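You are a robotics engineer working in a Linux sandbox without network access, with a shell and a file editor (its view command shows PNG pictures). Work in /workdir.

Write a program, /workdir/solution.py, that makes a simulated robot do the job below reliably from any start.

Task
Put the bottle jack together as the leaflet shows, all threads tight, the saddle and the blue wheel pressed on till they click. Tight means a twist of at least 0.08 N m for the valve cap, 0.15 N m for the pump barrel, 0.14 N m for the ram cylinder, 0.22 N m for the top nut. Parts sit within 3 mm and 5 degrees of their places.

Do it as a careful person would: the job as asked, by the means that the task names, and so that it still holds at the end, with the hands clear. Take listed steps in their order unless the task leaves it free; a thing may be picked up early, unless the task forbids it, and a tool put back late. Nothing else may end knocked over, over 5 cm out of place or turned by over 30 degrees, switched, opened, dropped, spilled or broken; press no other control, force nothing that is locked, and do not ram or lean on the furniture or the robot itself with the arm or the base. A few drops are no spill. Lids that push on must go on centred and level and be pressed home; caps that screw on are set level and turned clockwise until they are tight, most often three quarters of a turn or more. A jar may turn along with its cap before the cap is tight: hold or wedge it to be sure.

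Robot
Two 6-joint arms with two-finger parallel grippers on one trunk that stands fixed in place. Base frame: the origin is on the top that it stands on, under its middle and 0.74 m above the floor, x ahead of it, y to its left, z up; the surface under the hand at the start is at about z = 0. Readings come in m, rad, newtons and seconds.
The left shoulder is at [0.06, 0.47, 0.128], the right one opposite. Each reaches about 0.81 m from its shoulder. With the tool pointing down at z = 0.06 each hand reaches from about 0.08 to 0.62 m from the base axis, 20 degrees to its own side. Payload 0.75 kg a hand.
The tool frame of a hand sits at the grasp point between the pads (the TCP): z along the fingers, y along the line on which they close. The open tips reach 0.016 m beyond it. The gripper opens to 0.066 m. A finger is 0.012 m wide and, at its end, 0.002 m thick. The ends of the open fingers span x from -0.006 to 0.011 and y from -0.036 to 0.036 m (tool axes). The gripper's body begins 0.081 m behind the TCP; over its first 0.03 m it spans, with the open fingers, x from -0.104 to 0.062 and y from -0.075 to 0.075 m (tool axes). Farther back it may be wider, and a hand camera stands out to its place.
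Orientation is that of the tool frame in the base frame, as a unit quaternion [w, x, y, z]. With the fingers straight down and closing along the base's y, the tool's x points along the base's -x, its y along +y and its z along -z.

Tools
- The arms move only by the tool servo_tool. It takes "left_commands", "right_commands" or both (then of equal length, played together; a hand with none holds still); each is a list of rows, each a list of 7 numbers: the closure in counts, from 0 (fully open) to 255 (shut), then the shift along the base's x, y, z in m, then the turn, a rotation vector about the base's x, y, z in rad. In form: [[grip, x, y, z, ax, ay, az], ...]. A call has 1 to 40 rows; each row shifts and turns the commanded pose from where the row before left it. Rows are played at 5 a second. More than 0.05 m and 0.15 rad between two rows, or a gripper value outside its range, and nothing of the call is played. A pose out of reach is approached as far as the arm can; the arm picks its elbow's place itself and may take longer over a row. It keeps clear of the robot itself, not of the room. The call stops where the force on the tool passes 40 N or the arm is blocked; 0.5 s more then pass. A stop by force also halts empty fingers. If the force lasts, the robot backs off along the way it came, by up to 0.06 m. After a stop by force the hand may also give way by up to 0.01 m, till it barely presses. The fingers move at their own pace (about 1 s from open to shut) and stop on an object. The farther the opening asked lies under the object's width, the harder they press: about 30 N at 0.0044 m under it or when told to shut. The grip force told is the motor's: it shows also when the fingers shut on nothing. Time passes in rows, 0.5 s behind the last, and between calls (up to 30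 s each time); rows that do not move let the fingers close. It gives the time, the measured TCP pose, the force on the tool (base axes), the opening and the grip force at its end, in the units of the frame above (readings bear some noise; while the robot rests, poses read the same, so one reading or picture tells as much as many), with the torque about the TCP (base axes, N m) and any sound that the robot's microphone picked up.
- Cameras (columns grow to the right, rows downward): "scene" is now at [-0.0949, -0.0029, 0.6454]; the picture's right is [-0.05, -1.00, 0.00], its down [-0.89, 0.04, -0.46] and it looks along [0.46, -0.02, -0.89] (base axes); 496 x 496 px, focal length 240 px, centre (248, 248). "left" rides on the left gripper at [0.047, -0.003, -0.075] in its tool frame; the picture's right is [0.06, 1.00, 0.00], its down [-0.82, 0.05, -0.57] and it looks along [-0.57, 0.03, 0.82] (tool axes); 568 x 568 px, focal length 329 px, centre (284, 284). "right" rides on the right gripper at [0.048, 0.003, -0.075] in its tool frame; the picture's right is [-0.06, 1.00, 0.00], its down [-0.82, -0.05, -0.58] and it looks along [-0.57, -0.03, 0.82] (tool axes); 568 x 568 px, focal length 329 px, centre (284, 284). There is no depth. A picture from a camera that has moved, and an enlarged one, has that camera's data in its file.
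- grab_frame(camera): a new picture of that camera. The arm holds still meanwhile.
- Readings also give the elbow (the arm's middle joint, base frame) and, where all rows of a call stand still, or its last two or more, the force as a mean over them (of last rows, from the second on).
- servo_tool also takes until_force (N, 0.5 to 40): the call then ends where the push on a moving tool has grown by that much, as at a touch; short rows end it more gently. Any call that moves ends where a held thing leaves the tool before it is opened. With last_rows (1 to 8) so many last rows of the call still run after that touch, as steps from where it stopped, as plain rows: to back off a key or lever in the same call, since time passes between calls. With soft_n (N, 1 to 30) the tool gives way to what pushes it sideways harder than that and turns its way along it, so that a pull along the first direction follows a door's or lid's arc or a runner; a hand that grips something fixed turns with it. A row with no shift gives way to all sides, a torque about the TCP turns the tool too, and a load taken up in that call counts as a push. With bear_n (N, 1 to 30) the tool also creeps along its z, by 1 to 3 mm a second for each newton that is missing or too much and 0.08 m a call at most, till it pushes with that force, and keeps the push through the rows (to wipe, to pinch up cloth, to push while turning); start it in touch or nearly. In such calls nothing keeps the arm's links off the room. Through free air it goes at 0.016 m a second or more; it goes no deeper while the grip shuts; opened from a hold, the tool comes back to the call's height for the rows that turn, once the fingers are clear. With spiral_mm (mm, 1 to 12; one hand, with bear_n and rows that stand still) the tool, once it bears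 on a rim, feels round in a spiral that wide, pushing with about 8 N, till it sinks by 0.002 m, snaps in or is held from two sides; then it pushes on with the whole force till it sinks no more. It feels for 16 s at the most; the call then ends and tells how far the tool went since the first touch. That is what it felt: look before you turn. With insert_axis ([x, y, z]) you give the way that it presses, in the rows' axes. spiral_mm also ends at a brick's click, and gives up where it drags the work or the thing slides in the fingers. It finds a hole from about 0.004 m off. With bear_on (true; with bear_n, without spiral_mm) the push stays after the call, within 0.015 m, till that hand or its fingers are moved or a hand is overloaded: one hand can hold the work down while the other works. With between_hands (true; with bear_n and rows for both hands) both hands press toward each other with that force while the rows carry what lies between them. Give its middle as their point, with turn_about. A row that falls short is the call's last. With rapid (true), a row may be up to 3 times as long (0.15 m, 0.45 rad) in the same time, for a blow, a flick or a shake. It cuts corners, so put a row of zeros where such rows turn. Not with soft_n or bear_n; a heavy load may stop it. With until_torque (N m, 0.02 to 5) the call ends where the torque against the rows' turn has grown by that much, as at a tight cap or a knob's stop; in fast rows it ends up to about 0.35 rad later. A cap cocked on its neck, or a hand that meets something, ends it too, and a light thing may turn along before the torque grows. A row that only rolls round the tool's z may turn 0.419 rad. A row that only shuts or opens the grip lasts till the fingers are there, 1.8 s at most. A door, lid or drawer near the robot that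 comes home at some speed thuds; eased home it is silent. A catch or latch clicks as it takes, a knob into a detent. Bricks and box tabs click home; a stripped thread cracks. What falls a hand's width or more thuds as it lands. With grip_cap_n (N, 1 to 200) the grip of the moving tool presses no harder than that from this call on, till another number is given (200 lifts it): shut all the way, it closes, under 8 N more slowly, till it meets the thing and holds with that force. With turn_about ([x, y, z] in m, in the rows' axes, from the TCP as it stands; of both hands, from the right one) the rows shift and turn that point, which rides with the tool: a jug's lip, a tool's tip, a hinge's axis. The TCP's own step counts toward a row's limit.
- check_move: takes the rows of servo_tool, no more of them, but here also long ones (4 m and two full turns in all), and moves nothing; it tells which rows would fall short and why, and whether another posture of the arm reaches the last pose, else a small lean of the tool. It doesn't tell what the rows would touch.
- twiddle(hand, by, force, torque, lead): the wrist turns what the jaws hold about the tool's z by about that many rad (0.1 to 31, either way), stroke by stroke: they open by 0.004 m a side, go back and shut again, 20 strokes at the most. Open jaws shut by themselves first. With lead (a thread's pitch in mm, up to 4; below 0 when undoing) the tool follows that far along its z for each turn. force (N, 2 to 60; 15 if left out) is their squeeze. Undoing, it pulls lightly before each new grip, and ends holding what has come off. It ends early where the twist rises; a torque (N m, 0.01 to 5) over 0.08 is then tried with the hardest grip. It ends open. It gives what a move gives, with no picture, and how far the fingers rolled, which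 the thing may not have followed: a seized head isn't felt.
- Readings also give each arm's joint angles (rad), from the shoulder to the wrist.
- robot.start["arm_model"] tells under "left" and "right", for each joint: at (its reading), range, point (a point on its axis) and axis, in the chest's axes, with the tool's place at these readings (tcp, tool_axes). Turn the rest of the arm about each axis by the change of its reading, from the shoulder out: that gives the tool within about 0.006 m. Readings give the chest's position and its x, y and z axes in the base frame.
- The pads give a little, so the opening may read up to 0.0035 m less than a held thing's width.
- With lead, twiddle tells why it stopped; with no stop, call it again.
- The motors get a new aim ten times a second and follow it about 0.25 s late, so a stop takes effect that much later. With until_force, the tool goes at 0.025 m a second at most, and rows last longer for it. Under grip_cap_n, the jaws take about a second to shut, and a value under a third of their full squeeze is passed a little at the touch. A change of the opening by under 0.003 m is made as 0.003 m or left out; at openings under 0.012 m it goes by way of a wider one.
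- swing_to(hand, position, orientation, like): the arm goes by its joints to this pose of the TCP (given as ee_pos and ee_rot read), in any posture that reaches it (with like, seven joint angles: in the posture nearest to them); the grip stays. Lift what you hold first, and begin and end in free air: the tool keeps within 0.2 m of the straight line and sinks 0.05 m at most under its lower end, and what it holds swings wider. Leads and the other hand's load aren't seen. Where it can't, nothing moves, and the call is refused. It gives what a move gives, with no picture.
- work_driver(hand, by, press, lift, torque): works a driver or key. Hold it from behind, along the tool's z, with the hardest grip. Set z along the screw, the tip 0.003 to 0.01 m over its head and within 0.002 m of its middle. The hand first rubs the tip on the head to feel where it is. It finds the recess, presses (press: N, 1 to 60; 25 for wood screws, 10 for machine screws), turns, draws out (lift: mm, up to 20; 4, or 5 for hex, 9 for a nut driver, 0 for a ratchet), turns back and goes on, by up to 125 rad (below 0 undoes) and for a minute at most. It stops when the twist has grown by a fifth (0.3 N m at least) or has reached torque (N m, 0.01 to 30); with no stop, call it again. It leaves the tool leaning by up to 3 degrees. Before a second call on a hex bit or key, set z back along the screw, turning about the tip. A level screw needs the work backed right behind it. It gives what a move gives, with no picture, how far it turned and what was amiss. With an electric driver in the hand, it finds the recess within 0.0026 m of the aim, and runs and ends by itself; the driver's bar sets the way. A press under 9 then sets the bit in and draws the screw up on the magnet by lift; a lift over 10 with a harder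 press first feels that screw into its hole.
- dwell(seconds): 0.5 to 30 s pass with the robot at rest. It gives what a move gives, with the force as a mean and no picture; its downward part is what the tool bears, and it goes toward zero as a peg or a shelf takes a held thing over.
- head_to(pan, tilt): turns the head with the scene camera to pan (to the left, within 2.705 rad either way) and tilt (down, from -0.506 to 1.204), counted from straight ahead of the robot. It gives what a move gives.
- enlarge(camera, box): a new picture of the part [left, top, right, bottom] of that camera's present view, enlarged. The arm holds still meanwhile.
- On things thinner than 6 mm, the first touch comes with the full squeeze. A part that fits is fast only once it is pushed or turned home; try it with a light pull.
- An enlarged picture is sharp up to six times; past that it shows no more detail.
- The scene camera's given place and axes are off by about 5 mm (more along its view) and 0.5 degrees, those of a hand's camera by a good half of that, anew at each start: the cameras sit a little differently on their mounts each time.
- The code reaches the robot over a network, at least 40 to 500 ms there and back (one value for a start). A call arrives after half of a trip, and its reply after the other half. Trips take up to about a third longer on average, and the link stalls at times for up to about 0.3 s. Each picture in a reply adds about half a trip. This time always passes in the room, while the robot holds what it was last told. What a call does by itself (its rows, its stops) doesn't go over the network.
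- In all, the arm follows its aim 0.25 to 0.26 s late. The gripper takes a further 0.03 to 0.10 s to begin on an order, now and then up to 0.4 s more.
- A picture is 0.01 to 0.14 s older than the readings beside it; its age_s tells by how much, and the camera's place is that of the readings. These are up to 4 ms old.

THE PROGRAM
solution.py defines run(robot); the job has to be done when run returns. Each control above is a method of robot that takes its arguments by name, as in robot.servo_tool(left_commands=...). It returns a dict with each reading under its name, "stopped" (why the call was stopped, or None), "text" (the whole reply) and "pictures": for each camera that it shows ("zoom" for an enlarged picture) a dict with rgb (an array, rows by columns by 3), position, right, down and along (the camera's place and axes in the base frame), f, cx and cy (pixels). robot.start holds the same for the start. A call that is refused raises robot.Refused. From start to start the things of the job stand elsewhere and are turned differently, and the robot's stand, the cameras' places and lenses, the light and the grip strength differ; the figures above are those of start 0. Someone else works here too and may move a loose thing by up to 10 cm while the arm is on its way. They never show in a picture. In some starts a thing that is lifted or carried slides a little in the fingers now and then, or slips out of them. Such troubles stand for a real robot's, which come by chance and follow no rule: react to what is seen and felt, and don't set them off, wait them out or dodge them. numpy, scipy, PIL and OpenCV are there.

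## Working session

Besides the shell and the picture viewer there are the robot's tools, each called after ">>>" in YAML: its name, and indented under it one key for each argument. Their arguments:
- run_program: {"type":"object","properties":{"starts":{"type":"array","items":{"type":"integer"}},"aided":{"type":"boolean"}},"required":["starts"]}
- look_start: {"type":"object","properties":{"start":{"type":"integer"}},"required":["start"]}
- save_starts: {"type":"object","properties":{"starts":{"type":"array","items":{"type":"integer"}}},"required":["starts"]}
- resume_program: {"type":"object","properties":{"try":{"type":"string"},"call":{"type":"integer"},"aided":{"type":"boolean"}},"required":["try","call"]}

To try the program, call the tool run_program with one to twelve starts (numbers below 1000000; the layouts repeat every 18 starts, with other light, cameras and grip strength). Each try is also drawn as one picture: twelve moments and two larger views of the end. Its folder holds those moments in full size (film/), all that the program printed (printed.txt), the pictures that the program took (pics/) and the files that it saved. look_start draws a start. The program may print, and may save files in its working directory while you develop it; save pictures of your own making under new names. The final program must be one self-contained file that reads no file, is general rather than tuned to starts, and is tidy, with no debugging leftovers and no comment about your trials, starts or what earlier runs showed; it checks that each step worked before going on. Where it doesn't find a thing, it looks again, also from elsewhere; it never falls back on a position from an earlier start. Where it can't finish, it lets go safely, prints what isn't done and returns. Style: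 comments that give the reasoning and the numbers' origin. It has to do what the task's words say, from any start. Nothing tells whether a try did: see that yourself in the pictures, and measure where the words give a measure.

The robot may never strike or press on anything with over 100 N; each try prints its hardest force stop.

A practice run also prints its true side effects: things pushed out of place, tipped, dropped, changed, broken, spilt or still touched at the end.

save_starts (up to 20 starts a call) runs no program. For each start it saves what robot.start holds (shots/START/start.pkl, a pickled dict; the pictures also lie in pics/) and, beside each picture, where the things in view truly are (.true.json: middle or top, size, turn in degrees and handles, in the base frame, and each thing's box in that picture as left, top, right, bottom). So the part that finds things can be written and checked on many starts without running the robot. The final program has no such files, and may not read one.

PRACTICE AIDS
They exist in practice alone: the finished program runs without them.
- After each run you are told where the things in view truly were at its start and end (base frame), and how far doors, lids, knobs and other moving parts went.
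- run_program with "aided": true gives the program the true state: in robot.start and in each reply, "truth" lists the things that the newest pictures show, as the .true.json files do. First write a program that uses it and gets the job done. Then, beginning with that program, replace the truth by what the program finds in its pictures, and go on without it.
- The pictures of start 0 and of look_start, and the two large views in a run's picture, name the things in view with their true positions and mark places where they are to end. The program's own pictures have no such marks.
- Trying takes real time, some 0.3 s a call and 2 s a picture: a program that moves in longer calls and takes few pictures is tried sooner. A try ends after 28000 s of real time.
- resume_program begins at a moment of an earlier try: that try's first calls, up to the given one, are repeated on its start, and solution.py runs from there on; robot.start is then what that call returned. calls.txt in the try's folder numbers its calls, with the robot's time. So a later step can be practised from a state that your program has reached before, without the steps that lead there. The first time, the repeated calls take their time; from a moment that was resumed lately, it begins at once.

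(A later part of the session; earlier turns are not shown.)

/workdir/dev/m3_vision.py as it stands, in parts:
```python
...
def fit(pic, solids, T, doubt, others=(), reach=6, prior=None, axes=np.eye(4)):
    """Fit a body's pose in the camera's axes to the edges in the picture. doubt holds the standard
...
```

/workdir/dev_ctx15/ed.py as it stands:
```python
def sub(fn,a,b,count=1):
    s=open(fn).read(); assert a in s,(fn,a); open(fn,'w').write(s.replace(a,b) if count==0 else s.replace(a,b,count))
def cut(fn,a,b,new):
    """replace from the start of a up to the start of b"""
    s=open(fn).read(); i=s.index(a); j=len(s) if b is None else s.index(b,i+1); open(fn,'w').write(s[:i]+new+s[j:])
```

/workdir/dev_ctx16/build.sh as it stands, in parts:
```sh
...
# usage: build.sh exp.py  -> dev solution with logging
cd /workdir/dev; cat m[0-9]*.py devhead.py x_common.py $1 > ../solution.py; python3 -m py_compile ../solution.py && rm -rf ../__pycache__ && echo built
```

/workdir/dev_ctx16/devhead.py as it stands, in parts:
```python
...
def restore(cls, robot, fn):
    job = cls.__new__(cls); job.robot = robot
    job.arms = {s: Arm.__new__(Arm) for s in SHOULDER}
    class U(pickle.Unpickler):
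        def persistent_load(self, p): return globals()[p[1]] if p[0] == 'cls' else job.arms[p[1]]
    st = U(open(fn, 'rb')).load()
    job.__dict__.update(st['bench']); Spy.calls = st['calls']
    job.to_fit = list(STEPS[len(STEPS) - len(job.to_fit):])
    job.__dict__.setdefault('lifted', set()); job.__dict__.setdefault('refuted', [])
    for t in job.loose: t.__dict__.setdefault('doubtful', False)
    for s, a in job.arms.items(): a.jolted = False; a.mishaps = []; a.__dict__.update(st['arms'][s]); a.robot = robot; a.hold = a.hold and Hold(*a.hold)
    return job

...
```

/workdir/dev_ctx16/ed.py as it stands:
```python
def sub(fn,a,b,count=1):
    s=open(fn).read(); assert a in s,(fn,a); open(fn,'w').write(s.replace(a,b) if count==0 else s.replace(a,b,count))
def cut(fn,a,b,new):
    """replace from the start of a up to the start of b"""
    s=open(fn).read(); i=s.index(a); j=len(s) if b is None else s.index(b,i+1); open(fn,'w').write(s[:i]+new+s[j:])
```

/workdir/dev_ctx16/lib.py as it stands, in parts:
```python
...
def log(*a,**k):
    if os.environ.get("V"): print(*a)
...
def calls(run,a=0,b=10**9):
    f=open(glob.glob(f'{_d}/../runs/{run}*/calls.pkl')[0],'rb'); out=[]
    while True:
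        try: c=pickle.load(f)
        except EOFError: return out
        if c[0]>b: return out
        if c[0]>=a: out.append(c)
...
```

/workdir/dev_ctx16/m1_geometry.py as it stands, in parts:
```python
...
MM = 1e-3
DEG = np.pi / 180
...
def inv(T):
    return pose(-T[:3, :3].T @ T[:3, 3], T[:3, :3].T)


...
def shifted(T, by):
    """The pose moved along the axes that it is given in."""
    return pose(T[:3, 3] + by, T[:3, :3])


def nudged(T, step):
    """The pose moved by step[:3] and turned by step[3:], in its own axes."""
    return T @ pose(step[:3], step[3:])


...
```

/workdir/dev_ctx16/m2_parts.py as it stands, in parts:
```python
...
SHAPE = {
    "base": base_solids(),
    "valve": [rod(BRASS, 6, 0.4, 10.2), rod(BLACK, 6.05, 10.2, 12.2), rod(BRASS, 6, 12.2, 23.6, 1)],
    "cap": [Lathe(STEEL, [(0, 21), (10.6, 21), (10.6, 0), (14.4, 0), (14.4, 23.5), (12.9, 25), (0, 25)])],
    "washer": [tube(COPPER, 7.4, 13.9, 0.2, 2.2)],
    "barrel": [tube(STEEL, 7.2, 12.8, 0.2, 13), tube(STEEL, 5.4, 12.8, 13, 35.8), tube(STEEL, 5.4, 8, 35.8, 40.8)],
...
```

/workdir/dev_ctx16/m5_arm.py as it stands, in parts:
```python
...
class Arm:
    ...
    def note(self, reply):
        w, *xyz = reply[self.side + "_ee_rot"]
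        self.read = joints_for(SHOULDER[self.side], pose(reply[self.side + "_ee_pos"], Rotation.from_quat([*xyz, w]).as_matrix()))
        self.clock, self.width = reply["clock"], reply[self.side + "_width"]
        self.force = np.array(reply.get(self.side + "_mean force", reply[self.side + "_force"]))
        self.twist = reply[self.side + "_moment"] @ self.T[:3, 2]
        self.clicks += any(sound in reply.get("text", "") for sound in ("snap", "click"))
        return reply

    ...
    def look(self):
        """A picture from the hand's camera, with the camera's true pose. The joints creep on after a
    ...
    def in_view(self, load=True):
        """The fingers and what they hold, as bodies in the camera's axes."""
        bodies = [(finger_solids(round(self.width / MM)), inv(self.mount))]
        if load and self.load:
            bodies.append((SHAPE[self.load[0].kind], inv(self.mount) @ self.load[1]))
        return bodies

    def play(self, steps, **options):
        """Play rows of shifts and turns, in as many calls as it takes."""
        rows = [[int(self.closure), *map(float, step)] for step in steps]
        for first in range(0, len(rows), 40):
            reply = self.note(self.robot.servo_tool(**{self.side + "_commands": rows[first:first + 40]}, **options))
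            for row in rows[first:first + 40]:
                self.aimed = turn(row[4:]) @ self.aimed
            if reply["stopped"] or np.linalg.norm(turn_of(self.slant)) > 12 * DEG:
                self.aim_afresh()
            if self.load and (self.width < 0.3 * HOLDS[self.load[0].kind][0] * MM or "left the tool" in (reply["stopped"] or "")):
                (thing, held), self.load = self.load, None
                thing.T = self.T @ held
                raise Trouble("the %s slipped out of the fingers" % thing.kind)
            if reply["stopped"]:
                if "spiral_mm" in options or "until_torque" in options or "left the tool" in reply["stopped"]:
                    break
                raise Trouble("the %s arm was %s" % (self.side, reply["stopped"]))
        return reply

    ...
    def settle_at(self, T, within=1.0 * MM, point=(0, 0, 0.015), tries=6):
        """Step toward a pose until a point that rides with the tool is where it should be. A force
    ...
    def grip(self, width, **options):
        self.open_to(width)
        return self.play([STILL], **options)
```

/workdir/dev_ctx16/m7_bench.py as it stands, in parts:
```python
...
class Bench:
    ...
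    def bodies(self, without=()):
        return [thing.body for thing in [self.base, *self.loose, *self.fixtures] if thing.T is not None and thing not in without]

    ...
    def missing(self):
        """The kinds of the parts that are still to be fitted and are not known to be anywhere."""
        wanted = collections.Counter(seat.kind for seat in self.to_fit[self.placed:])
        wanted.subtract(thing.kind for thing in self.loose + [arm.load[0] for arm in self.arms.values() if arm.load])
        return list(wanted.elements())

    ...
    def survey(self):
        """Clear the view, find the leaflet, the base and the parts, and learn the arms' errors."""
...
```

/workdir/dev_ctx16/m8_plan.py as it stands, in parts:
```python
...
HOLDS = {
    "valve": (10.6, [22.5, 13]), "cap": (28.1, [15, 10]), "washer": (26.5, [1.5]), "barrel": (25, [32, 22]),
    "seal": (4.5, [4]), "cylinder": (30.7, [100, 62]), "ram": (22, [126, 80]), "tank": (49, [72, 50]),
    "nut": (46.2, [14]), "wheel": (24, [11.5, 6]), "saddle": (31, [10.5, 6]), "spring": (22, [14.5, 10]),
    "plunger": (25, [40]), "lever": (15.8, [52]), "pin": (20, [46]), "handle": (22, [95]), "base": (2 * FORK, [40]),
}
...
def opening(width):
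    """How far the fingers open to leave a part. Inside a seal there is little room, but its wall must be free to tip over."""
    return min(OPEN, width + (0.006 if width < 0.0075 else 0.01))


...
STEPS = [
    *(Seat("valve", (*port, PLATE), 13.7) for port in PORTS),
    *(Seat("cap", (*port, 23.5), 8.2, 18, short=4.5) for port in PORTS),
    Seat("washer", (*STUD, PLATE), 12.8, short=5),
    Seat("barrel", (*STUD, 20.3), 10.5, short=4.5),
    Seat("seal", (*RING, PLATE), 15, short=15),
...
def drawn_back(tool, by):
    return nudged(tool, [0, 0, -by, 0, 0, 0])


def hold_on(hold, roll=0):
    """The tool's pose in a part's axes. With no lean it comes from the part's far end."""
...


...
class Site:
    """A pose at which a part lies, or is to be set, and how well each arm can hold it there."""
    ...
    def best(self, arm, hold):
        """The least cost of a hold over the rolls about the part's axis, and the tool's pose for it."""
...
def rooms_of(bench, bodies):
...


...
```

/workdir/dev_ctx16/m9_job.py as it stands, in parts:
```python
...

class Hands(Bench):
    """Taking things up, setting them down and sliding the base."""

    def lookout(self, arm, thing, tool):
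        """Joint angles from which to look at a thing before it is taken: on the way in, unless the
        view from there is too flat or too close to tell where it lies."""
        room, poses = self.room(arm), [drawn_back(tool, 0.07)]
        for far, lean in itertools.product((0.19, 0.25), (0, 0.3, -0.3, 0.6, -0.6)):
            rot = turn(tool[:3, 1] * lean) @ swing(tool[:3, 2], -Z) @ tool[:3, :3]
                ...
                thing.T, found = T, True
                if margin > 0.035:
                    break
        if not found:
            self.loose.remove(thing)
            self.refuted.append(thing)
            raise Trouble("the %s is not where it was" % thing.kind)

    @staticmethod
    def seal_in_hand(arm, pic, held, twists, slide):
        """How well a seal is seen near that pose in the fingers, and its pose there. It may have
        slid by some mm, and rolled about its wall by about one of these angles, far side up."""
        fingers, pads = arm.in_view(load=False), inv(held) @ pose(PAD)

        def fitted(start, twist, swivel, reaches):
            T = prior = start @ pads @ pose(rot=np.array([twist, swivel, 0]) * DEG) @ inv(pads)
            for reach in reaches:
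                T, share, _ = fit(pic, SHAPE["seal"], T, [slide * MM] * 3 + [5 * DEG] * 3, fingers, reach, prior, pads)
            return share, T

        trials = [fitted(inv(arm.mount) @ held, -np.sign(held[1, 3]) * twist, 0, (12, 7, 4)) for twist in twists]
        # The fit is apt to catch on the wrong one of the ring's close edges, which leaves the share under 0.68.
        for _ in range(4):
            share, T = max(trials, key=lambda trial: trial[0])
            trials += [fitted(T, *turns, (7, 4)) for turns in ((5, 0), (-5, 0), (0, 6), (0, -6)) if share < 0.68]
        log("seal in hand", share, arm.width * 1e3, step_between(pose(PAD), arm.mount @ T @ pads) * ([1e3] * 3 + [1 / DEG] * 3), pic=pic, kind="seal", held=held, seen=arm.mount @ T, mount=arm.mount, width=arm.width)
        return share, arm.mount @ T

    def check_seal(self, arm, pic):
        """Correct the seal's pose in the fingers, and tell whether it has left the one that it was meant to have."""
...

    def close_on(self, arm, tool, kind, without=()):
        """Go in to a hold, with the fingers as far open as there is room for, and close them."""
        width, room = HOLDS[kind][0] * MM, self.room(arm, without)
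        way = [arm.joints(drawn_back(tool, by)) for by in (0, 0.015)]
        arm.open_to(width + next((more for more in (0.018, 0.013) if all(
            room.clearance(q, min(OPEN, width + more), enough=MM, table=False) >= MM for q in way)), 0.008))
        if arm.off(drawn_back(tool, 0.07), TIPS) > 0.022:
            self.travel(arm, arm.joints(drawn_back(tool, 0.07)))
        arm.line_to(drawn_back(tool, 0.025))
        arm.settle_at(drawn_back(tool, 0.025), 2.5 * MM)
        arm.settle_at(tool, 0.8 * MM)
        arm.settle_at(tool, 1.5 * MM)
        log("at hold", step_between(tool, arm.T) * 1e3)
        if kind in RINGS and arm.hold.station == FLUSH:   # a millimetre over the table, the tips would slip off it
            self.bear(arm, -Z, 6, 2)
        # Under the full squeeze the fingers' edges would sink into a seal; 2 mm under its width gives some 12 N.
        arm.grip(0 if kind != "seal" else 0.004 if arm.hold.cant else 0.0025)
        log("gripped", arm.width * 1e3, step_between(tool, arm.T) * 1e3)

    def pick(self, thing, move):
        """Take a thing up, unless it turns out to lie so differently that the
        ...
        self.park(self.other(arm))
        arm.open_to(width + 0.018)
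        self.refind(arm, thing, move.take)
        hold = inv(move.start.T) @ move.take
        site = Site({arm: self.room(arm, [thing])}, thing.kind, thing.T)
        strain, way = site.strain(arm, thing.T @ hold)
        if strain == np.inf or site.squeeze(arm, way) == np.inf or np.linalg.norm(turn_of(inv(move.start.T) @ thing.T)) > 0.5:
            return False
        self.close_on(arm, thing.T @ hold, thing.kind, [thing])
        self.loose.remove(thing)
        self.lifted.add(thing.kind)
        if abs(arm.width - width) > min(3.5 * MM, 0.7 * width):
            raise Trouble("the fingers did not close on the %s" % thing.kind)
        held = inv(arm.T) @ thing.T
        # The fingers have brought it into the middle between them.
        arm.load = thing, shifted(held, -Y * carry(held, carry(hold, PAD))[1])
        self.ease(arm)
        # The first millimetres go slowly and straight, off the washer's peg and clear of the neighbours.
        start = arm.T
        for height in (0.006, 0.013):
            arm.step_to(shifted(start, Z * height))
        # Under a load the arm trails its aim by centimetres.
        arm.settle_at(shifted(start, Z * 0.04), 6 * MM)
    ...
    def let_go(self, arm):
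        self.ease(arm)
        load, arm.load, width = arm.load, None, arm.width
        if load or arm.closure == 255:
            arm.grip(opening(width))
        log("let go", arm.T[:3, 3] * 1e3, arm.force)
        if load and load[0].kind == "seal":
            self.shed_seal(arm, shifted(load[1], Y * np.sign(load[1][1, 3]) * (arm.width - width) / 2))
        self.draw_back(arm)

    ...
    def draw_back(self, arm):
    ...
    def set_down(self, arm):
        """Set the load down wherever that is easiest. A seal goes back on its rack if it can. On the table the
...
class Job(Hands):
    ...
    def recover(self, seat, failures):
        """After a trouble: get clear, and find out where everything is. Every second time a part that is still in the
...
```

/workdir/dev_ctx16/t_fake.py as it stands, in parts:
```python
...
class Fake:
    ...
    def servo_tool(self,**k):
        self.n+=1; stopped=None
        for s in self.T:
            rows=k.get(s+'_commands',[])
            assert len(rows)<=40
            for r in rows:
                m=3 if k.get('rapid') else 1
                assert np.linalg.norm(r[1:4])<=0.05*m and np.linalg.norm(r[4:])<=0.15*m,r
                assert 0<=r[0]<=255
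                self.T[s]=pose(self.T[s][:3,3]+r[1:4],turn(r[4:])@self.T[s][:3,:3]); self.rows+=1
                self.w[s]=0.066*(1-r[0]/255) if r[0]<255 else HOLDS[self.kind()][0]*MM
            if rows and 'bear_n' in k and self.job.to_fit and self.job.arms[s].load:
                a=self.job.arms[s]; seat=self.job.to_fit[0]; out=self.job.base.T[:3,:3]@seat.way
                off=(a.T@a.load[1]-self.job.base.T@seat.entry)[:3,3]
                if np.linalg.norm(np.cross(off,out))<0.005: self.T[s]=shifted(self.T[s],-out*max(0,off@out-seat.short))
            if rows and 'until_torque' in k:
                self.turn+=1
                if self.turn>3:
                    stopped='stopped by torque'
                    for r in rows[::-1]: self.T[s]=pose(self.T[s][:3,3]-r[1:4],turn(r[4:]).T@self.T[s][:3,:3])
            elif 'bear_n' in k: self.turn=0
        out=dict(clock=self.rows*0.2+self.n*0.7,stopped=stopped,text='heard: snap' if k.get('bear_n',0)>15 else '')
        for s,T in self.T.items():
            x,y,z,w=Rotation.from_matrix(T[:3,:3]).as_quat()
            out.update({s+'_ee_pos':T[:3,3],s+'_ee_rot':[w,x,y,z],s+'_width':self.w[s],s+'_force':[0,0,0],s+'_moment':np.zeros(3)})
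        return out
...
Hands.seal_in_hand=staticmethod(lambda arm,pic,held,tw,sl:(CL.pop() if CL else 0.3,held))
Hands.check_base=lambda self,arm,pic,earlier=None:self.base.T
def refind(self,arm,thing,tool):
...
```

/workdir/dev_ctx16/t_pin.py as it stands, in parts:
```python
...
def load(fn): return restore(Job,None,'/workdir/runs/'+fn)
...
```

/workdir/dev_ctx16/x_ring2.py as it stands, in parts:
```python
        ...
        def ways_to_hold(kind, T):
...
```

```bash
cd /workdir/dev; export OMP_NUM_THREADS=1; cat /tmp/cast.txt; python3 - <<'E'
from lib import *
for run,a,b in (('054_start145',1377,1384),('054_start145',1469,1475),('054_start145',1409,1415),('054_start145',820,830),('054_start141',0,0)):
    print(run,[(c[0],round(c[3]['left_width']*1e3,1),c[3]['left_grasp_force']) for c in calls(run,a,b) if 'left_width' in c[3]])
E
cat > /tmp/e.py <<'E'
from ed import *
sub('m5_arm.py','''        self.clock, self.width = reply["clock"], reply[self.side + "_width"]
''','''        self.clock, self.width, self.squeeze = reply["clock"], reply[self.side + "_width"], reply[self.side + "_grasp_force"]
''')
sub('m5_arm.py','''            if self.load and (self.width < 0.3 * HOLDS[self.load[0].kind][0] * MM or "left the tool" in (reply["stopped"] or "")):
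''','''            if self.load and self.has_lost(self.load[0].kind, "left the tool" in (reply["stopped"] or "")):
''')
sub('m5_arm.py','''    def play(self, steps, **options):''','''    def has_lost(self, kind, told):
        """Whether the load is gone. The robot also tells so of a seal that has only rolled over between the fingers."""
        return self.width < 0.3 * HOLDS[kind][0] * MM or told and not (kind == "seal" and self.squeeze > 2)

    def play(self, steps, **options):''')
sub('m9_job.py','''        if load or arm.closure == 255:''','''        if load or arm.squeeze > 2:''')
sub('m9_job.py','''        arm.settle_at(drawn_back(tool, 0.025), 2.5 * MM)
''','''        arm.settle_at(drawn_back(tool, 0.025), 2.5 * MM)
        if kind == "seal":
            tool = self.aim_at_wall(arm, tool)
''')
sub('m9_job.py','''    def close_on(self, arm, tool, kind, without=()):''','''    @staticmethod
    def aim_at_wall(arm, tool):
        """A seal's wall has to be met within a millimetre, so its height too is taken from a close look. A canted hand aims
        a little deeper and to one side: the lower finger is to touch first, as the upper one would pin the wall and roll it."""
        pic = arm.look()
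        T = prior = inv(pic.T) @ tool @ inv(hold_on(arm.hold))
        for reach in (8, 4):
            T, share, _ = fit(pic, SHAPE["seal"], T, [3 * MM] * 3 + [0.5 * DEG] * 3, arm.in_view(), reach, prior)
        log("wall", share, (arm.mount @ T - arm.mount @ prior)[:3, 3] * 1e3, BIAS)
        if share > 0.55:
            tool = shifted(tool, np.clip((pic.T @ T - pic.T @ prior)[:3, 3], -2.5 * MM, 2.5 * MM))
        return nudged(tool, np.array([0, -BIAS[0] * np.sign(arm.hold.cant), BIAS[1] * bool(arm.hold.cant), 0, 0, 0]) * MM)

    def close_on(self, arm, tool, kind, without=()):''')
sub('m9_job.py','''class Hands(Bench):''','''BIAS = [0.8, 1.0]


class Hands(Bench):''')
sub('t_fake.py',"s+'_moment':np.zeros(3)}","s+'_moment':np.zeros(3),s+'_grasp_force':30*bool(rows and rows[-1][0]==255)}")
sub('t_fake.py',"Hands.check_base=","Hands.aim_at_wall=staticmethod(lambda arm,tool:tool)\nHands.check_base=")
sub('devhead.py',"a.jolted = False;","a.jolted = False; a.squeeze = 0;")
E
python3 - < /tmp/e.py; cat build.sh; sed -n 255,300p m8*.py
```

```text
054_start131 |none [480.  -8.] |warm 0.0 |cold 0.0 |dark 0.0
054_start132 |none [548.  -2.] |warm 0.0 |cold 0.0 |dark 0.0
054_start133 |none [433.  13.] miss [spring] |warm 0.0 miss [spring] other [valve] |cold 0.0 miss [spring] |dark 4.0 miss [spring]
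054_start145 [(1377, 4.1, 0.0), (1378, 4.1, 0.1), (1379, 4.1, 0.3), (1380, 4.1, 0.1), (1381, 4.1, 0.0), (1383, 4.1, 0.1), (1384, 4.1, 0.1)]
054_start145 [(1469, 3.6, 0.1), (1470, 3.6, 0.1), (1471, 3.6, 0.1), (1472, 3.6, 0.0), (1473, 3.6, 0.0), (1475, 3.6, 0.1)]
054_start145 [(1409, 5.5, 6.8), (1410, 5.5, 6.9), (1411, 5.5, 6.2), (1412, 5.5, 6.7), (1413, 5.5, 6.4), (1415, 5.3, 5.5)]
054_start145 [(820, 22.1, 0.2), (821, 4.3, 5.8), (822, 4.3, 6.2), (823, 4.3, 6.4), (824, 4.3, 6.0), (825, 4.3, 6.3), (827, 4.3, 6.4), (828, 4.3, 6.0), (830, 4.3, 5.9)]
054_start141 []
#!/bin/bash
# usage: build.sh exp.py  -> dev solution with logging
cd /workdir/dev; cat m[0-9]*.py devhead.py x_common.py $1 > ../solution.py; python3 -m py_compile ../solution.py && rm -rf ../__pycache__ && echo built


def rack_sites(bench, rooms):
    """The free places for a seal on the rack."""
    poses = [rack.T @ pose(np.array(at) * MM) @ RESTS[kind][0][0] for rack in bench.fixtures[1:] for kind, at in RACK if kind == "seal"]
    return [Site(rooms, "seal", T) for T in poses if all(np.linalg.norm(thing.centre - T[:3, 3]) > 0.04 for thing in bench.loose)]


def first_move(bench, thing, seat):
    """The first move of the easiest route to the seat, if there is one. A part that lies the wrong way, or out of
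    reach of the arm that can fit it, is set down on the table on the way, once or twice;
    a seal also on its rack, as a canted hand can't take it from the table."""
    rooms = rooms_of(bench, bench.bodies(without=[thing]))
    starts, goal = sites_of(rooms, thing), seat_site(rooms, seat, bench.base)
    best = cheapest(Move(start, goal) for start in starts)
    least, stop = best.cost, 1.5   # a stop on the way costs as much as a tool that leans by 70 degrees
    if least < stop + 0.5:
        return best
    reached, leading = [], []
    stops = rack_sites(bench, rooms) * (thing.kind == "seal") + stages(rooms, thing.kind, [thing.centre, bench.base.centre])
    for stage in sorted(stops, key=lambda stage: -stage.T[2, 2]):
        if least < 3.5 * stop and stage.T[2, 2] < 0.5 < goal.T[2, 2]:
            break
        first = cheapest(Move(start, stage, least - stop) for start in starts)
        last = Move(stage, goal, least - stop)
        reached, leading = reached + [first], leading + [last]
        detour = sum(np.linalg.norm((stage.T - end.T)[:2, 3]) for end in (starts[0], goal)) - np.linalg.norm((goal.T - thing.T)[:2, 3])
        if first.cost + stop + last.cost + detour < least:
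            best, least = first, first.cost + stop + last.cost + detour
    for first, last in sorted(itertools.product(reached, leading), key=lambda pair: pair[0].cost + pair[1].cost):
        ends = first.cost + last.cost + 2 * stop
        if least > max(3.5 * stop, ends) and Move(first.goal, last.start, least - ends).cost < least - ends:
            return first
    return best if least < np.inf else None


def blocker(bench, thing, seat):
    """The loose part, if any, that keeps the hands from a thing or from its seat."""
    for where in [thing.centre] + ([carry(bench.base.T, seat.T[:3, 3])] if seat else []):
        near = sorted((t for t in bench.loose if t is not thing), key=lambda t: np.linalg.norm((t.centre - where)[:2]))
        for count in range(min(len(near), 6) + 1):
            rooms = rooms_of(bench, bench.bodies(without=[thing, *near[:count]]))
            sites = sites_of(rooms, thing) if np.array_equal(where, thing.centre) else [seat_site(rooms, seat, bench.base)]
            if any(site.workable() for site in sites):
                if count:
                    return near[count - 1]
```

```bash
cd /workdir/dev; export OMP_NUM_THREADS=1; cat > /tmp/e.py <<'E'
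from ed import *
sub('m9_job.py','''        self.close_on(arm, thing.T @ hold, thing.kind, [thing])
        self.loose.remove(thing)
''','''        self.close_on(arm, thing.T @ hold, thing.kind, [thing])
        if thing.kind == "seal" and arm.squeeze < 2:   # the fingers have missed its wall, or rolled it flat
            arm.grip(opening(arm.width))
            self.draw_back(arm)
            return False
        self.loose.remove(thing)
''')
sub('m9_job.py','''        log("gripped", arm.width * 1e3, step''','''        log("gripped", arm.width * 1e3, arm.squeeze, step''')
E
python3 - < /tmp/e.py; cat > x_cant.py <<'E'


def begin(job):
    import types
    job.survey()
    arm = job.arms["left"]
    log("RESULT stock", job.missing(), job.fixtures[0].T[:2, 3], len(job.fixtures))
    for k in range(9):
        BIAS[:] = [(0.8, 1.0), (1.6, 1.0), (0, 0)][k % 3]
        seals = sorted((t for t in job.loose if t.kind == "seal" and t.T[2, 3] > 0.01), key=lambda t: -t.T[1, 3])
        if not seals:
            break
        thing = seals[(k // 3) % len(seals)]
        site = Site(rooms_of(job, job.bodies(without=[thing])), "seal", thing.T)
        hold = ways_to_hold("seal", thing.T)[-2][0]
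        cost, tool = site.best(arm, hold)
        if cost == np.inf:
            log("RESULT unreachable"); continue
        try:
            ok = job.pick(thing, types.SimpleNamespace(arm=arm, start=site, hold=hold, take=tool))
            log("RESULT", BIAS, ok)
            if arm.load:
                job.set_down(arm)
        except Trouble as t:
            log("RESULT trouble", t)
            job.recover(STEPS[0], 1)
    job.to_fit = []
    return job
E
./build.sh x_cant.py; cat /tmp/cast.txt
```

```text
built
054_start131 |none [480.  -8.] |warm 0.0 |cold 0.0 |dark 0.0
054_start132 |none [548.  -2.] |warm 0.0 |cold 0.0 |dark 0.0
054_start133 |none [433.  13.] miss [spring] |warm 0.0 miss [spring] other [valve] |cold 0.0 miss [spring] |dark 4.0 miss [spring]
054_start136 |none [537.  63.] |warm 0.0 |cold 3.0 |dark 3.0
```

>>> run_program:
  starts: [145,141,131,116,124,136,121,139,110,138]
  aided: true

```text
start 145: the program ran to its end; ended at 387 s after 323 calls; force stops 0; side effects: none; picture: runs/055_start145/film.png
truly, at the start (base frame, m): jack base middle [0.19, -0.024, 0.051], turned 96.0 degrees; check valve middle [0.362, 0.343, 0.012], turned -144.0 degrees; check valve middle [0.307, 0.163, 0.012], turned 97.0 degrees; copper washer middle [0.385, 0.112, 0.017], turned -98.0 degrees; return spring middle [0.384, -0.29, 0.01], turned 3.0 degrees; pump plunger middle [0.312, 0.041, 0.021], turned -65.0 degrees; tank seal middle [0.421, 0.246, 0.019], turned -98.0 degrees; tank seal middle [0.41, 0.167, 0.019], turned -98.0 degrees; jack ram middle [0.374, -0.226, 0.073], turned -73.0 degrees; oil tank middle [0.518, 0.218, 0.045], turned -39.0 degrees; pump lever middle [0.187, -0.329, 0.009], turned -3.0 degrees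; pivot pin middle [0.519, -0.312, 0.01], turned 174.0 degrees; jack handle middle [0.38, -0.408, 0.011], turned -109.0 degrees; valve cap middle [0.236, 0.172, 0.013], turned -68.0 degrees; valve cap middle [0.235, 0.257, 0.013], turned 49.0 degrees; pump barrel middle [0.306, -0.064, 0.013], turned -119.0 degrees
truly, at the end (base frame, m): jack base middle [0.19, -0.024, 0.051], turned 96.0 degrees; copper washer middle [0.385, 0.112, 0.017], turned -97.0 degrees; return spring middle [0.384, -0.29, 0.01], turned 3.0 degrees; pump plunger middle [0.312, 0.041, 0.021], turned -65.0 degrees; tank seal middle [0.425, 0.254, 0.019], turned -103.0 degrees; tank seal middle [0.409, 0.17, 0.019], turned -101.0 degrees; jack ram middle [0.374, -0.226, 0.073], turned -73.0 degrees; oil tank middle [0.518, 0.218, 0.045], turned -39.0 degrees; pump lever middle [0.187, -0.329, 0.009], turned -3.0 degrees; pivot pin middle [0.519, -0.312, 0.01], turned 174.0 degrees; jack handle middle [0.38, -0.408, 0.011], turned -109.0 degrees; valve cap middle [0.236, 0.172, 0.013], turned -68.0 degrees; valve cap middle [0.235, 0.257, 0.013], turned 49.0 degrees; pump barrel middle [0.306, -0.064, 0.013], turned -119.0 degrees; ram cylinder middle [0.446, 0.366, 0.015], turned 14.0 degrees; top nut middle [0.117, 0.315, 0.013], turned -79.0 degrees
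The jack is put together.

start 141: the program ran to its end; ended at 470 s after 382 calls; force stops 0; side effects: none; picture: runs/055_start141/film.png
truly, at the start (base frame, m): jack base middle [0.46, 0.094, 0.051], turned 98.0 degrees; check valve middle [0.407, 0.213, 0.012], turned 1.0 degrees; copper washer middle [0.428, 0.315, 0.017], turned -99.0 degrees; return spring middle [0.143, 0.026, 0.01], turned 79.0 degrees; pump plunger middle [0.303, 0.153, 0.021], turned -31.0 degrees; tank seal middle [0.468, 0.449, 0.019], turned -99.0 degrees; tank seal middle [0.455, 0.37, 0.019], turned -99.0 degrees; jack ram middle [0.501, -0.203, 0.073], turned -91.0 degrees; oil tank middle [0.321, 0.233, 0.045], turned -29.0 degrees; pump lever middle [0.287, -0.199, 0.009], turned -154.0 degrees; pivot pin middle [0.118, -0.299, 0.01], turned 22.0 degrees; jack handle middle [0.427, -0.314, 0.011], turned 157.0 degrees; valve cap middle [0.347, 0.534, 0.013], turned 167.0 degrees; valve cap middle [0.197, 0.339, 0.013], turned 98.0 degrees; pump barrel middle [0.308, -0.047, 0.013], turned -9.0 degrees; ram cylinder middle [0.348, 0.049, 0.015], turned -108.0 degrees
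truly, at the end (base frame, m): jack base middle [0.46, 0.094, 0.051], turned 98.0 degrees; copper washer middle [0.428, 0.315, 0.017], turned -99.0 degrees; return spring middle [0.143, 0.026, 0.01], turned 79.0 degrees; pump plunger middle [0.303, 0.153, 0.021], turned -31.0 degrees; tank seal middle [0.468, 0.455, 0.019], turned -115.0 degrees; tank seal middle [0.454, 0.373, 0.019], turned -133.0 degrees; jack ram middle [0.501, -0.203, 0.073], turned -91.0 degrees; oil tank middle [0.321, 0.233, 0.045], turned -29.0 degrees; pump lever middle [0.287, -0.199, 0.009], turned -154.0 degrees; pivot pin middle [0.118, -0.299, 0.01], turned 22.0 degrees; jack handle middle [0.427, -0.314, 0.011], turned 157.0 degrees; valve cap middle [0.347, 0.534, 0.013], turned 167.0 degrees; valve cap middle [0.197, 0.339, 0.013], turned 98.0 degrees; pump barrel middle [0.308, -0.047, 0.013], turned -9.0 degrees; ram cylinder middle [0.348, 0.049, 0.015], turned -108.0 degrees; top nut middle [0.133, 0.206, 0.013], turned -30.0 degrees
The jack is put together.

start 131: the program ran to its end; ended at 424 s after 332 calls; force stops 0; side effects: none; picture: runs/055_start131/film.png
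truly, at the start (base frame, m): jack base middle [0.159, -0.023, 0.051], turned 139.0 degrees; check valve middle [0.28, -0.22, 0.012], turned -93.0 degrees; check valve middle [0.199, 0.271, 0.012], turned -101.0 degrees; copper washer middle [0.402, 0.169, 0.017], turned -90.0 degrees; return spring middle [0.12, -0.236, 0.01], turned -45.0 degrees; pump plunger middle [0.339, 0.049, 0.021], turned 72.0 degrees; tank seal middle [0.42, 0.307, 0.019], turned -90.0 degrees; tank seal middle [0.42, 0.227, 0.019], turned -90.0 degrees; jack ram middle [0.423, -0.257, 0.073], turned -87.0 degrees; oil tank middle [0.409, 0.059, 0.045], turned -22.0 degrees; pump lever middle [0.312, -0.273, 0.009], turned 24.0 degrees; pivot pin middle [0.112, -0.298, 0.01], turned -85.0 degrees; jack handle middle [0.38, -0.395, 0.011], turned -162.0 degrees; valve cap middle [0.284, 0.167, 0.013], turned 159.0 degrees; valve cap middle [0.471, 0.435, 0.013], turned -178.0 degrees; pump barrel middle [0.326, -0.189, 0.013], turned 92.0 degrees
truly, at the end (base frame, m): jack base middle [0.159, -0.023, 0.051], turned 139.0 degrees; check valve middle [0.28, -0.22, 0.012], turned -93.0 degrees; check valve middle [0.199, 0.271, 0.012], turned -101.0 degrees; copper washer middle [0.402, 0.168, 0.017], turned -90.0 degrees; return spring middle [0.12, -0.236, 0.01], turned -45.0 degrees; pump plunger middle [0.339, 0.049, 0.021], turned 72.0 degrees; tank seal middle [0.428, 0.316, 0.019], turned -122.0 degrees; tank seal middle [0.418, 0.229, 0.019], turned -128.0 degrees; jack ram middle [0.423, -0.257, 0.073], turned -87.0 degrees; oil tank middle [0.409, 0.059, 0.045], turned -22.0 degrees; pump lever middle [0.312, -0.273, 0.009], turned 24.0 degrees; pivot pin middle [0.112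, -0.298, 0.01], turned -85.0 degrees; jack handle middle [0.38, -0.395, 0.011], turned -162.0 degrees; valve cap middle [0.284, 0.167, 0.013], turned 159.0 degrees; valve cap middle [0.471, 0.435, 0.013], turned -178.0 degrees; pump barrel middle [0.326, -0.189, 0.013], turned 92.0 degrees
The jack is put together.

start 116: the program ran to its end; ended at 432 s after 371 calls; force stops 0; side effects: none; picture: runs/055_start116/film.png
truly, at the start (base frame, m): jack base middle [0.232, 0.176, 0.051], turned -25.0 degrees; copper washer middle [0.411, 0.25, 0.017], turned -90.0 degrees; return spring middle [0.306, -0.182, 0.01], turned -114.0 degrees; pump plunger middle [0.244, 0.374, 0.021], turned 22.0 degrees; tank seal middle [0.428, 0.388, 0.019], turned -90.0 degrees; tank seal middle [0.428, 0.308, 0.019], turned -90.0 degrees; jack ram middle [0.346, -0.099, 0.073], turned -79.0 degrees; oil tank middle [0.373, 0.018, 0.045], turned 125.0 degrees; pump lever middle [0.155, -0.064, 0.009], turned -150.0 degrees; pivot pin middle [0.397, -0.07, 0.01], turned 3.0 degrees; jack handle middle [0.296, -0.292, 0.011], turned -143.0 degrees; valve cap middle [0.44, -0.008, 0.013], turned -85.0 degrees; valve cap middle [0.026, 0.189, 0.013], turned -56.0 degrees; pump barrel middle [0.16, -0.205, 0.013], turned -72.0 degrees; ram cylinder middle [0.539, 0.385, 0.015], turned 125.0 degrees; top nut middle [0.318, 0.407, 0.013], turned -159.0 degrees
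truly, at the end (base frame, m): jack base middle [0.232, 0.176, 0.051], turned -25.0 degrees; return spring middle [0.306, -0.182, 0.01], turned -114.0 degrees; pump plunger middle [0.244, 0.374, 0.021], turned 22.0 degrees; tank seal middle [0.432, 0.39, 0.019], turned -94.0 degrees; tank seal middle [0.427, 0.313, 0.019], turned -93.0 degrees; jack ram middle [0.346, -0.099, 0.073], turned -79.0 degrees; oil tank middle [0.373, 0.018, 0.045], turned 125.0 degrees; pump lever middle [0.155, -0.064, 0.009], turned -150.0 degrees; pivot pin middle [0.397, -0.07, 0.01], turned 3.0 degrees; jack handle middle [0.296, -0.292, 0.011], turned -143.0 degrees; valve cap middle [0.44, -0.008, 0.013], turned -85.0 degrees; valve cap middle [0.026, 0.189, 0.013], turned -56.0 degrees; pump barrel middle [0.16, -0.205, 0.013], turned -72.0 degrees; ram cylinder middle [0.539, 0.385, 0.015], turned 125.0 degrees; top nut middle [0.318, 0.407, 0.013], turned -159.0 degrees; jack saddle middle [0.384, 0.135, 0.008], turned 157.0 degrees
The jack is put together.

start 124: the program ran to its end; ended at 410 s after 352 calls; force stops 0; side effects: none; picture: runs/055_start124/film.png
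truly, at the start (base frame, m): jack base middle [0.406, 0.014, 0.051], turned 22.0 degrees; check valve middle [0.437, -0.181, 0.012], turned -50.0 degrees; return spring middle [0.292, -0.358, 0.01], turned -100.0 degrees; pump plunger middle [0.359, 0.137, 0.021], turned -60.0 degrees; tank seal middle [0.47, 0.227, 0.019], turned -90.0 degrees; jack ram middle [0.442, -0.237, 0.073], turned -65.0 degrees; pump lever middle [0.279, -0.17, 0.009], turned -71.0 degrees; pivot pin middle [0.101, -0.36, 0.01], turned 89.0 degrees; jack handle middle [0.473, -0.353, 0.011], turned -156.0 degrees; valve cap middle [0.287, 0.169, 0.013], turned -147.0 degrees; pump barrel middle [0.203, -0.02, 0.013], turned -141.0 degrees; ram cylinder middle [0.178, 0.158, 0.015], turned -106.0 degrees; top nut middle [0.359, 0.264, 0.013], turned 100.0 degrees; jack saddle middle [0.376, -0.114, 0.008], turned 151.0 degrees; release wheel middle [0.272, -0.078, 0.009], turned -18.0 degrees; leaflet middle [0.628, -0.002, 0.133], turned -90.0 degrees
truly, at the end (base frame, m): jack base middle [0.406, 0.014, 0.051], turned 22.0 degrees; copper washer middle [0.453, 0.168, 0.017], turned -90.0 degrees; return spring middle [0.292, -0.358, 0.01], turned -100.0 degrees; pump plunger middle [0.359, 0.137, 0.021], turned -60.0 degrees; tank seal middle [0.478, 0.316, 0.019], turned -110.0 degrees; tank seal middle [0.472, 0.229, 0.019], turned -96.0 degrees; jack ram middle [0.442, -0.237, 0.073], turned -65.0 degrees; oil tank middle [0.402, 0.441, 0.045], turned 175.0 degrees; pump lever middle [0.279, -0.17, 0.009], turned -71.0 degrees; pivot pin middle [0.101, -0.36, 0.01], turned 89.0 degrees; jack handle middle [0.473, -0.353, 0.011], turned -156.0 degrees; valve cap middle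 [0.284, 0.371, 0.013], turned -92.0 degrees; valve cap middle [0.287, 0.169, 0.013], turned -147.0 degrees; pump barrel middle [0.203, -0.02, 0.013], turned -141.0 degrees; ram cylinder middle [0.178, 0.158, 0.015], turned -106.0 degrees; top nut middle [0.359, 0.264, 0.013], turned 100.0 degrees
The jack is put together.

start 136: the program ran to its end; ended at 426 s after 362 calls; force stops 0; side effects: none; picture: runs/055_start136/film.png
truly, at the start (base frame, m): jack base middle [0.282, 0.087, 0.051], turned 32.0 degrees; return spring middle [0.213, -0.245, 0.01], turned -139.0 degrees; pump plunger middle [0.642, 0.386, 0.021], turned 15.0 degrees; tank seal middle [0.47, 0.277, 0.019], turned -90.0 degrees; jack ram middle [0.445, -0.23, 0.073], turned -123.0 degrees; oil tank middle [0.377, 0.337, 0.045], turned 79.0 degrees; pump lever middle [0.21, -0.128, 0.009], turned 154.0 degrees; pivot pin middle [0.298, -0.219, 0.01], turned -110.0 degrees; jack handle middle [0.459, -0.4, 0.011], turned 118.0 degrees; valve cap middle [0.144, 0.274, 0.013], turned 131.0 degrees; pump barrel middle [0.119, 0.129, 0.013], turned 139.0 degrees; ram cylinder middle [0.404, -0.041, 0.015], turned 22.0 degrees; top nut middle [0.288, 0.439, 0.013], turned 8.0 degrees; jack saddle middle [0.269, -0.042, 0.008], turned 107.0 degrees; release wheel middle [0.47, -0.285, 0.009], turned -128.0 degrees; leaflet middle [0.626, 0.055, 0.133], turned -91.0 degrees
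truly, at the end (base frame, m): jack base middle [0.282, 0.087, 0.051], turned 32.0 degrees; copper washer middle [0.453, 0.219, 0.017], turned -90.0 degrees; return spring middle [0.213, -0.245, 0.01], turned -139.0 degrees; pump plunger middle [0.642, 0.386, 0.021], turned 15.0 degrees; tank seal middle [0.477, 0.365, 0.019], turned -103.0 degrees; tank seal middle [0.473, 0.281, 0.019], turned -97.0 degrees; jack ram middle [0.445, -0.23, 0.073], turned -123.0 degrees; oil tank middle [0.377, 0.337, 0.045], turned 79.0 degrees; pump lever middle [0.21, -0.128, 0.009], turned 154.0 degrees; pivot pin middle [0.298, -0.219, 0.01], turned -110.0 degrees; jack handle middle [0.459, -0.4, 0.011], turned 118.0 degrees; valve cap middle [0.144, 0.274, 0.013], turned 131.0 degrees; valve cap middle [0.457, 0.429, 0.013], turned -9.0 degrees; pump barrel middle [0.119, 0.129, 0.013], turned 139.0 degrees; ram cylinder middle [0.404, -0.041, 0.015], turned 22.0 degrees; top nut middle [0.288, 0.439, 0.013], turned 8.0 degrees
The jack is put together.

start 121: the program ran to its end; ended at 400 s after 307 calls; force stops 0; side effects: none; picture: runs/055_start121/film.png
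truly, at the start (base frame, m): jack base middle [0.331, 0.073, 0.051], turned -1.0 degrees; check valve middle [0.403, -0.019, 0.012], turned -26.0 degrees; check valve middle [0.119, 0.225, 0.012], turned 77.0 degrees; copper washer middle [0.458, 0.224, 0.017], turned -89.0 degrees; return spring middle [0.251, -0.034, 0.01], turned -46.0 degrees; pump plunger middle [0.395, 0.21, 0.021], turned 41.0 degrees; tank seal middle [0.473, 0.362, 0.019], turned -89.0 degrees; tank seal middle [0.475, 0.282, 0.019], turned -89.0 degrees; jack ram middle [0.385, -0.143, 0.073], turned -71.0 degrees; oil tank middle [0.181, 0.094, 0.045], turned -148.0 degrees; pump lever middle [0.295, -0.173, 0.009], turned -141.0 degrees; pivot pin middle [0.404, -0.296, 0.01], turned 144.0 degrees; jack handle middle [0.492, -0.215, 0.011], turned 92.0 degrees; valve cap middle [0.291, 0.328, 0.013], turned -133.0 degrees; valve cap middle [0.134, 0.344, 0.013], turned -80.0 degrees; pump barrel middle [0.073, -0.065, 0.013], turned 173.0 degrees
truly, at the end (base frame, m): jack base middle [0.331, 0.073, 0.051], turned -1.0 degrees; check valve middle [0.119, 0.225, 0.012], turned 77.0 degrees; copper washer middle [0.458, 0.224, 0.017], turned -89.0 degrees; return spring middle [0.251, -0.034, 0.01], turned -46.0 degrees; pump plunger middle [0.395, 0.21, 0.021], turned 41.0 degrees; tank seal middle [0.473, 0.362, 0.019], turned -121.0 degrees; tank seal middle [0.476, 0.279, 0.019], turned -95.0 degrees; jack ram middle [0.385, -0.143, 0.073], turned -71.0 degrees; oil tank middle [0.181, 0.094, 0.045], turned -148.0 degrees; pump lever middle [0.295, -0.173, 0.009], turned -141.0 degrees; pivot pin middle [0.404, -0.296, 0.01], turned 144.0 degrees; jack handle middle [0.492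, -0.215, 0.011], turned 92.0 degrees; valve cap middle [0.291, 0.328, 0.013], turned -133.0 degrees; valve cap middle [0.134, 0.344, 0.013], turned -80.0 degrees; pump barrel middle [0.073, -0.065, 0.013], turned 173.0 degrees; ram cylinder middle [0.495, 0.077, 0.015], turned 70.0 degrees
The jack is put together.

start 139: the program ran to its end; ended at 338 s after 264 calls; force stops 0; side effects: none; picture: runs/055_start139/film.png
truly, at the start (base frame, m): jack base middle [0.331, 0.073, 0.051], turned -1.0 degrees; check valve middle [0.403, -0.019, 0.012], turned -26.0 degrees; check valve middle [0.119, 0.225, 0.012], turned 77.0 degrees; copper washer middle [0.458, 0.224, 0.017], turned -89.0 degrees; return spring middle [0.251, -0.034, 0.01], turned -46.0 degrees; pump plunger middle [0.395, 0.21, 0.021], turned 41.0 degrees; tank seal middle [0.473, 0.362, 0.019], turned -89.0 degrees; tank seal middle [0.475, 0.282, 0.019], turned -89.0 degrees; jack ram middle [0.385, -0.143, 0.073], turned -71.0 degrees; oil tank middle [0.181, 0.094, 0.045], turned -148.0 degrees; pump lever middle [0.295, -0.173, 0.009], turned -141.0 degrees; pivot pin middle [0.404, -0.296, 0.01], turned 144.0 degrees; jack handle middle [0.492, -0.215, 0.011], turned 92.0 degrees; valve cap middle [0.291, 0.328, 0.013], turned -133.0 degrees; valve cap middle [0.134, 0.344, 0.013], turned -80.0 degrees; pump barrel middle [0.073, -0.065, 0.013], turned 173.0 degrees
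truly, at the end (base frame, m): jack base middle [0.331, 0.073, 0.051], turned -1.0 degrees; check valve middle [0.119, 0.225, 0.012], turned 77.0 degrees; copper washer middle [0.458, 0.222, 0.017], turned -89.0 degrees; return spring middle [0.251, -0.034, 0.01], turned -46.0 degrees; pump plunger middle [0.395, 0.21, 0.021], turned 41.0 degrees; tank seal middle [0.476, 0.365, 0.019], turned -103.0 degrees; tank seal middle [0.475, 0.28, 0.019], turned -89.0 degrees; jack ram middle [0.385, -0.143, 0.073], turned -71.0 degrees; oil tank middle [0.181, 0.094, 0.045], turned -148.0 degrees; pump lever middle [0.295, -0.173, 0.009], turned -141.0 degrees; pivot pin middle [0.404, -0.296, 0.01], turned 144.0 degrees; jack handle middle [0.492, -0.215, 0.011], turned 92.0 degrees; valve cap middle [0.291, 0.328, 0.013], turned -133.0 degrees; valve cap middle [0.134, 0.344, 0.013], turned -80.0 degrees; pump barrel middle [0.073, -0.065, 0.013], turned 173.0 degrees; ram cylinder middle [0.495, 0.077, 0.015], turned 70.0 degrees
The jack is put together.

start 110: the program ran to its end; ended at 559 s after 374 calls; force stops 0; side effects: none; picture: runs/055_start110/film.png
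truly, at the start (base frame, m): jack base middle [0.34, -0.029, 0.051], turned -20.0 degrees; check valve middle [0.332, 0.192, 0.012], turned 166.0 degrees; copper washer middle [0.435, 0.144, 0.017], turned -82.0 degrees; return spring middle [0.216, -0.137, 0.01], turned 107.0 degrees; pump plunger middle [0.568, 0.335, 0.021], turned -68.0 degrees; tank seal middle [0.433, 0.283, 0.019], turned -82.0 degrees; tank seal middle [0.445, 0.204, 0.019], turned -82.0 degrees; jack ram middle [0.54, -0.256, 0.073], turned -108.0 degrees; oil tank middle [0.257, 0.211, 0.045], turned 55.0 degrees; pump lever middle [0.258, -0.338, 0.009], turned 0.0 degrees; pivot pin middle [0.55, -0.389, 0.01], turned 143.0 degrees; jack handle middle [0.413, -0.239, 0.011], turned -103.0 degrees; valve cap middle [0.198, 0.045, 0.013], turned -1.0 degrees; valve cap middle [0.173, 0.343, 0.013], turned -67.0 degrees; pump barrel middle [0.339, -0.18, 0.013], turned 3.0 degrees; ram cylinder middle [0.148, 0.031, 0.015], turned -94.0 degrees
truly, at the end (base frame, m): jack base middle [0.34, -0.029, 0.051], turned -20.0 degrees; return spring middle [0.216, -0.137, 0.01], turned 107.0 degrees; pump plunger middle [0.568, 0.335, 0.021], turned -68.0 degrees; tank seal middle [0.431, 0.291, 0.019], turned -84.0 degrees; tank seal middle [0.447, 0.204, 0.019], turned -121.0 degrees; jack ram middle [0.54, -0.256, 0.073], turned -108.0 degrees; oil tank middle [0.257, 0.211, 0.045], turned 55.0 degrees; pump lever middle [0.258, -0.338, 0.009], turned 0.0 degrees; pivot pin middle [0.55, -0.389, 0.01], turned 143.0 degrees; jack handle middle [0.413, -0.239, 0.011], turned -103.0 degrees; valve cap middle [0.198, 0.045, 0.013], turned -1.0 degrees; valve cap middle [0.173, 0.343,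 0.013], turned -67.0 degrees; pump barrel middle [0.339, -0.18, 0.013], turned 3.0 degrees; ram cylinder middle [0.148, 0.031, 0.015], turned -94.0 degrees; top nut middle [0.33, 0.115, 0.013], turned 24.0 degrees; jack saddle middle [0.476, -0.293, 0.008], turned 90.0 degrees
The jack is put together.

start 138: the program ran to its end; ended at 495 s after 390 calls; force stops 0; side effects: none; picture: runs/055_start138/film.png
truly, at the start (base frame, m): jack base middle [0.13, -0.142, 0.051], turned -91.0 degrees; check valve middle [0.283, -0.239, 0.012], turned -14.0 degrees; check valve middle [0.505, 0.196, 0.012], turned -83.0 degrees; copper washer middle [0.402, 0.102, 0.017], turned -90.0 degrees; return spring middle [0.501, -0.331, 0.01], turned -165.0 degrees; pump plunger middle [0.171, 0.159, 0.021], turned 16.0 degrees; tank seal middle [0.421, 0.24, 0.019], turned -90.0 degrees; tank seal middle [0.421, 0.16, 0.019], turned -90.0 degrees; jack ram middle [0.449, -0.299, 0.073], turned -97.0 degrees; oil tank middle [0.065, 0.155, 0.045], turned 96.0 degrees; pump lever middle [0.282, -0.471, 0.009], turned -33.0 degrees; pivot pin middle [0.413, -0.123, 0.01], turned 74.0 degrees; jack handle middle [0.376, -0.281, 0.011], turned 114.0 degrees; valve cap middle [0.339, -0.001, 0.013], turned -99.0 degrees; valve cap middle [0.29, 0.339, 0.013], turned -1.0 degrees; pump barrel middle [0.231, 0.115, 0.013], turned -176.0 degrees
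truly, at the end (base frame, m): jack base middle [0.13, -0.142, 0.051], turned -91.0 degrees; check valve middle [0.283, -0.239, 0.012], turned -14.0 degrees; copper washer middle [0.402, 0.102, 0.017], turned -90.0 degrees; return spring middle [0.501, -0.331, 0.01], turned -165.0 degrees; pump plunger middle [0.171, 0.159, 0.021], turned 16.0 degrees; tank seal middle [0.426, 0.247, 0.019], turned -91.0 degrees; tank seal middle [0.425, 0.167, 0.019], turned -112.0 degrees; jack ram middle [0.449, -0.299, 0.073], turned -97.0 degrees; oil tank middle [0.065, 0.155, 0.045], turned 96.0 degrees; pump lever middle [0.282, -0.471, 0.009], turned -33.0 degrees; pivot pin middle [0.413, -0.123, 0.01], turned 74.0 degrees; jack handle middle [0.376, -0.281, 0.011], turned 114.0 degrees; valve cap middle [0.339, -0.001, 0.013], turned -99.0 degrees; valve cap middle [0.29, 0.339, 0.013], turned -1.0 degrees; pump barrel middle [0.231, 0.115, 0.013], turned -176.0 degrees; ram cylinder middle [0.269, -0.103, 0.015], turned 14.0 degrees
The jack is put together.
```

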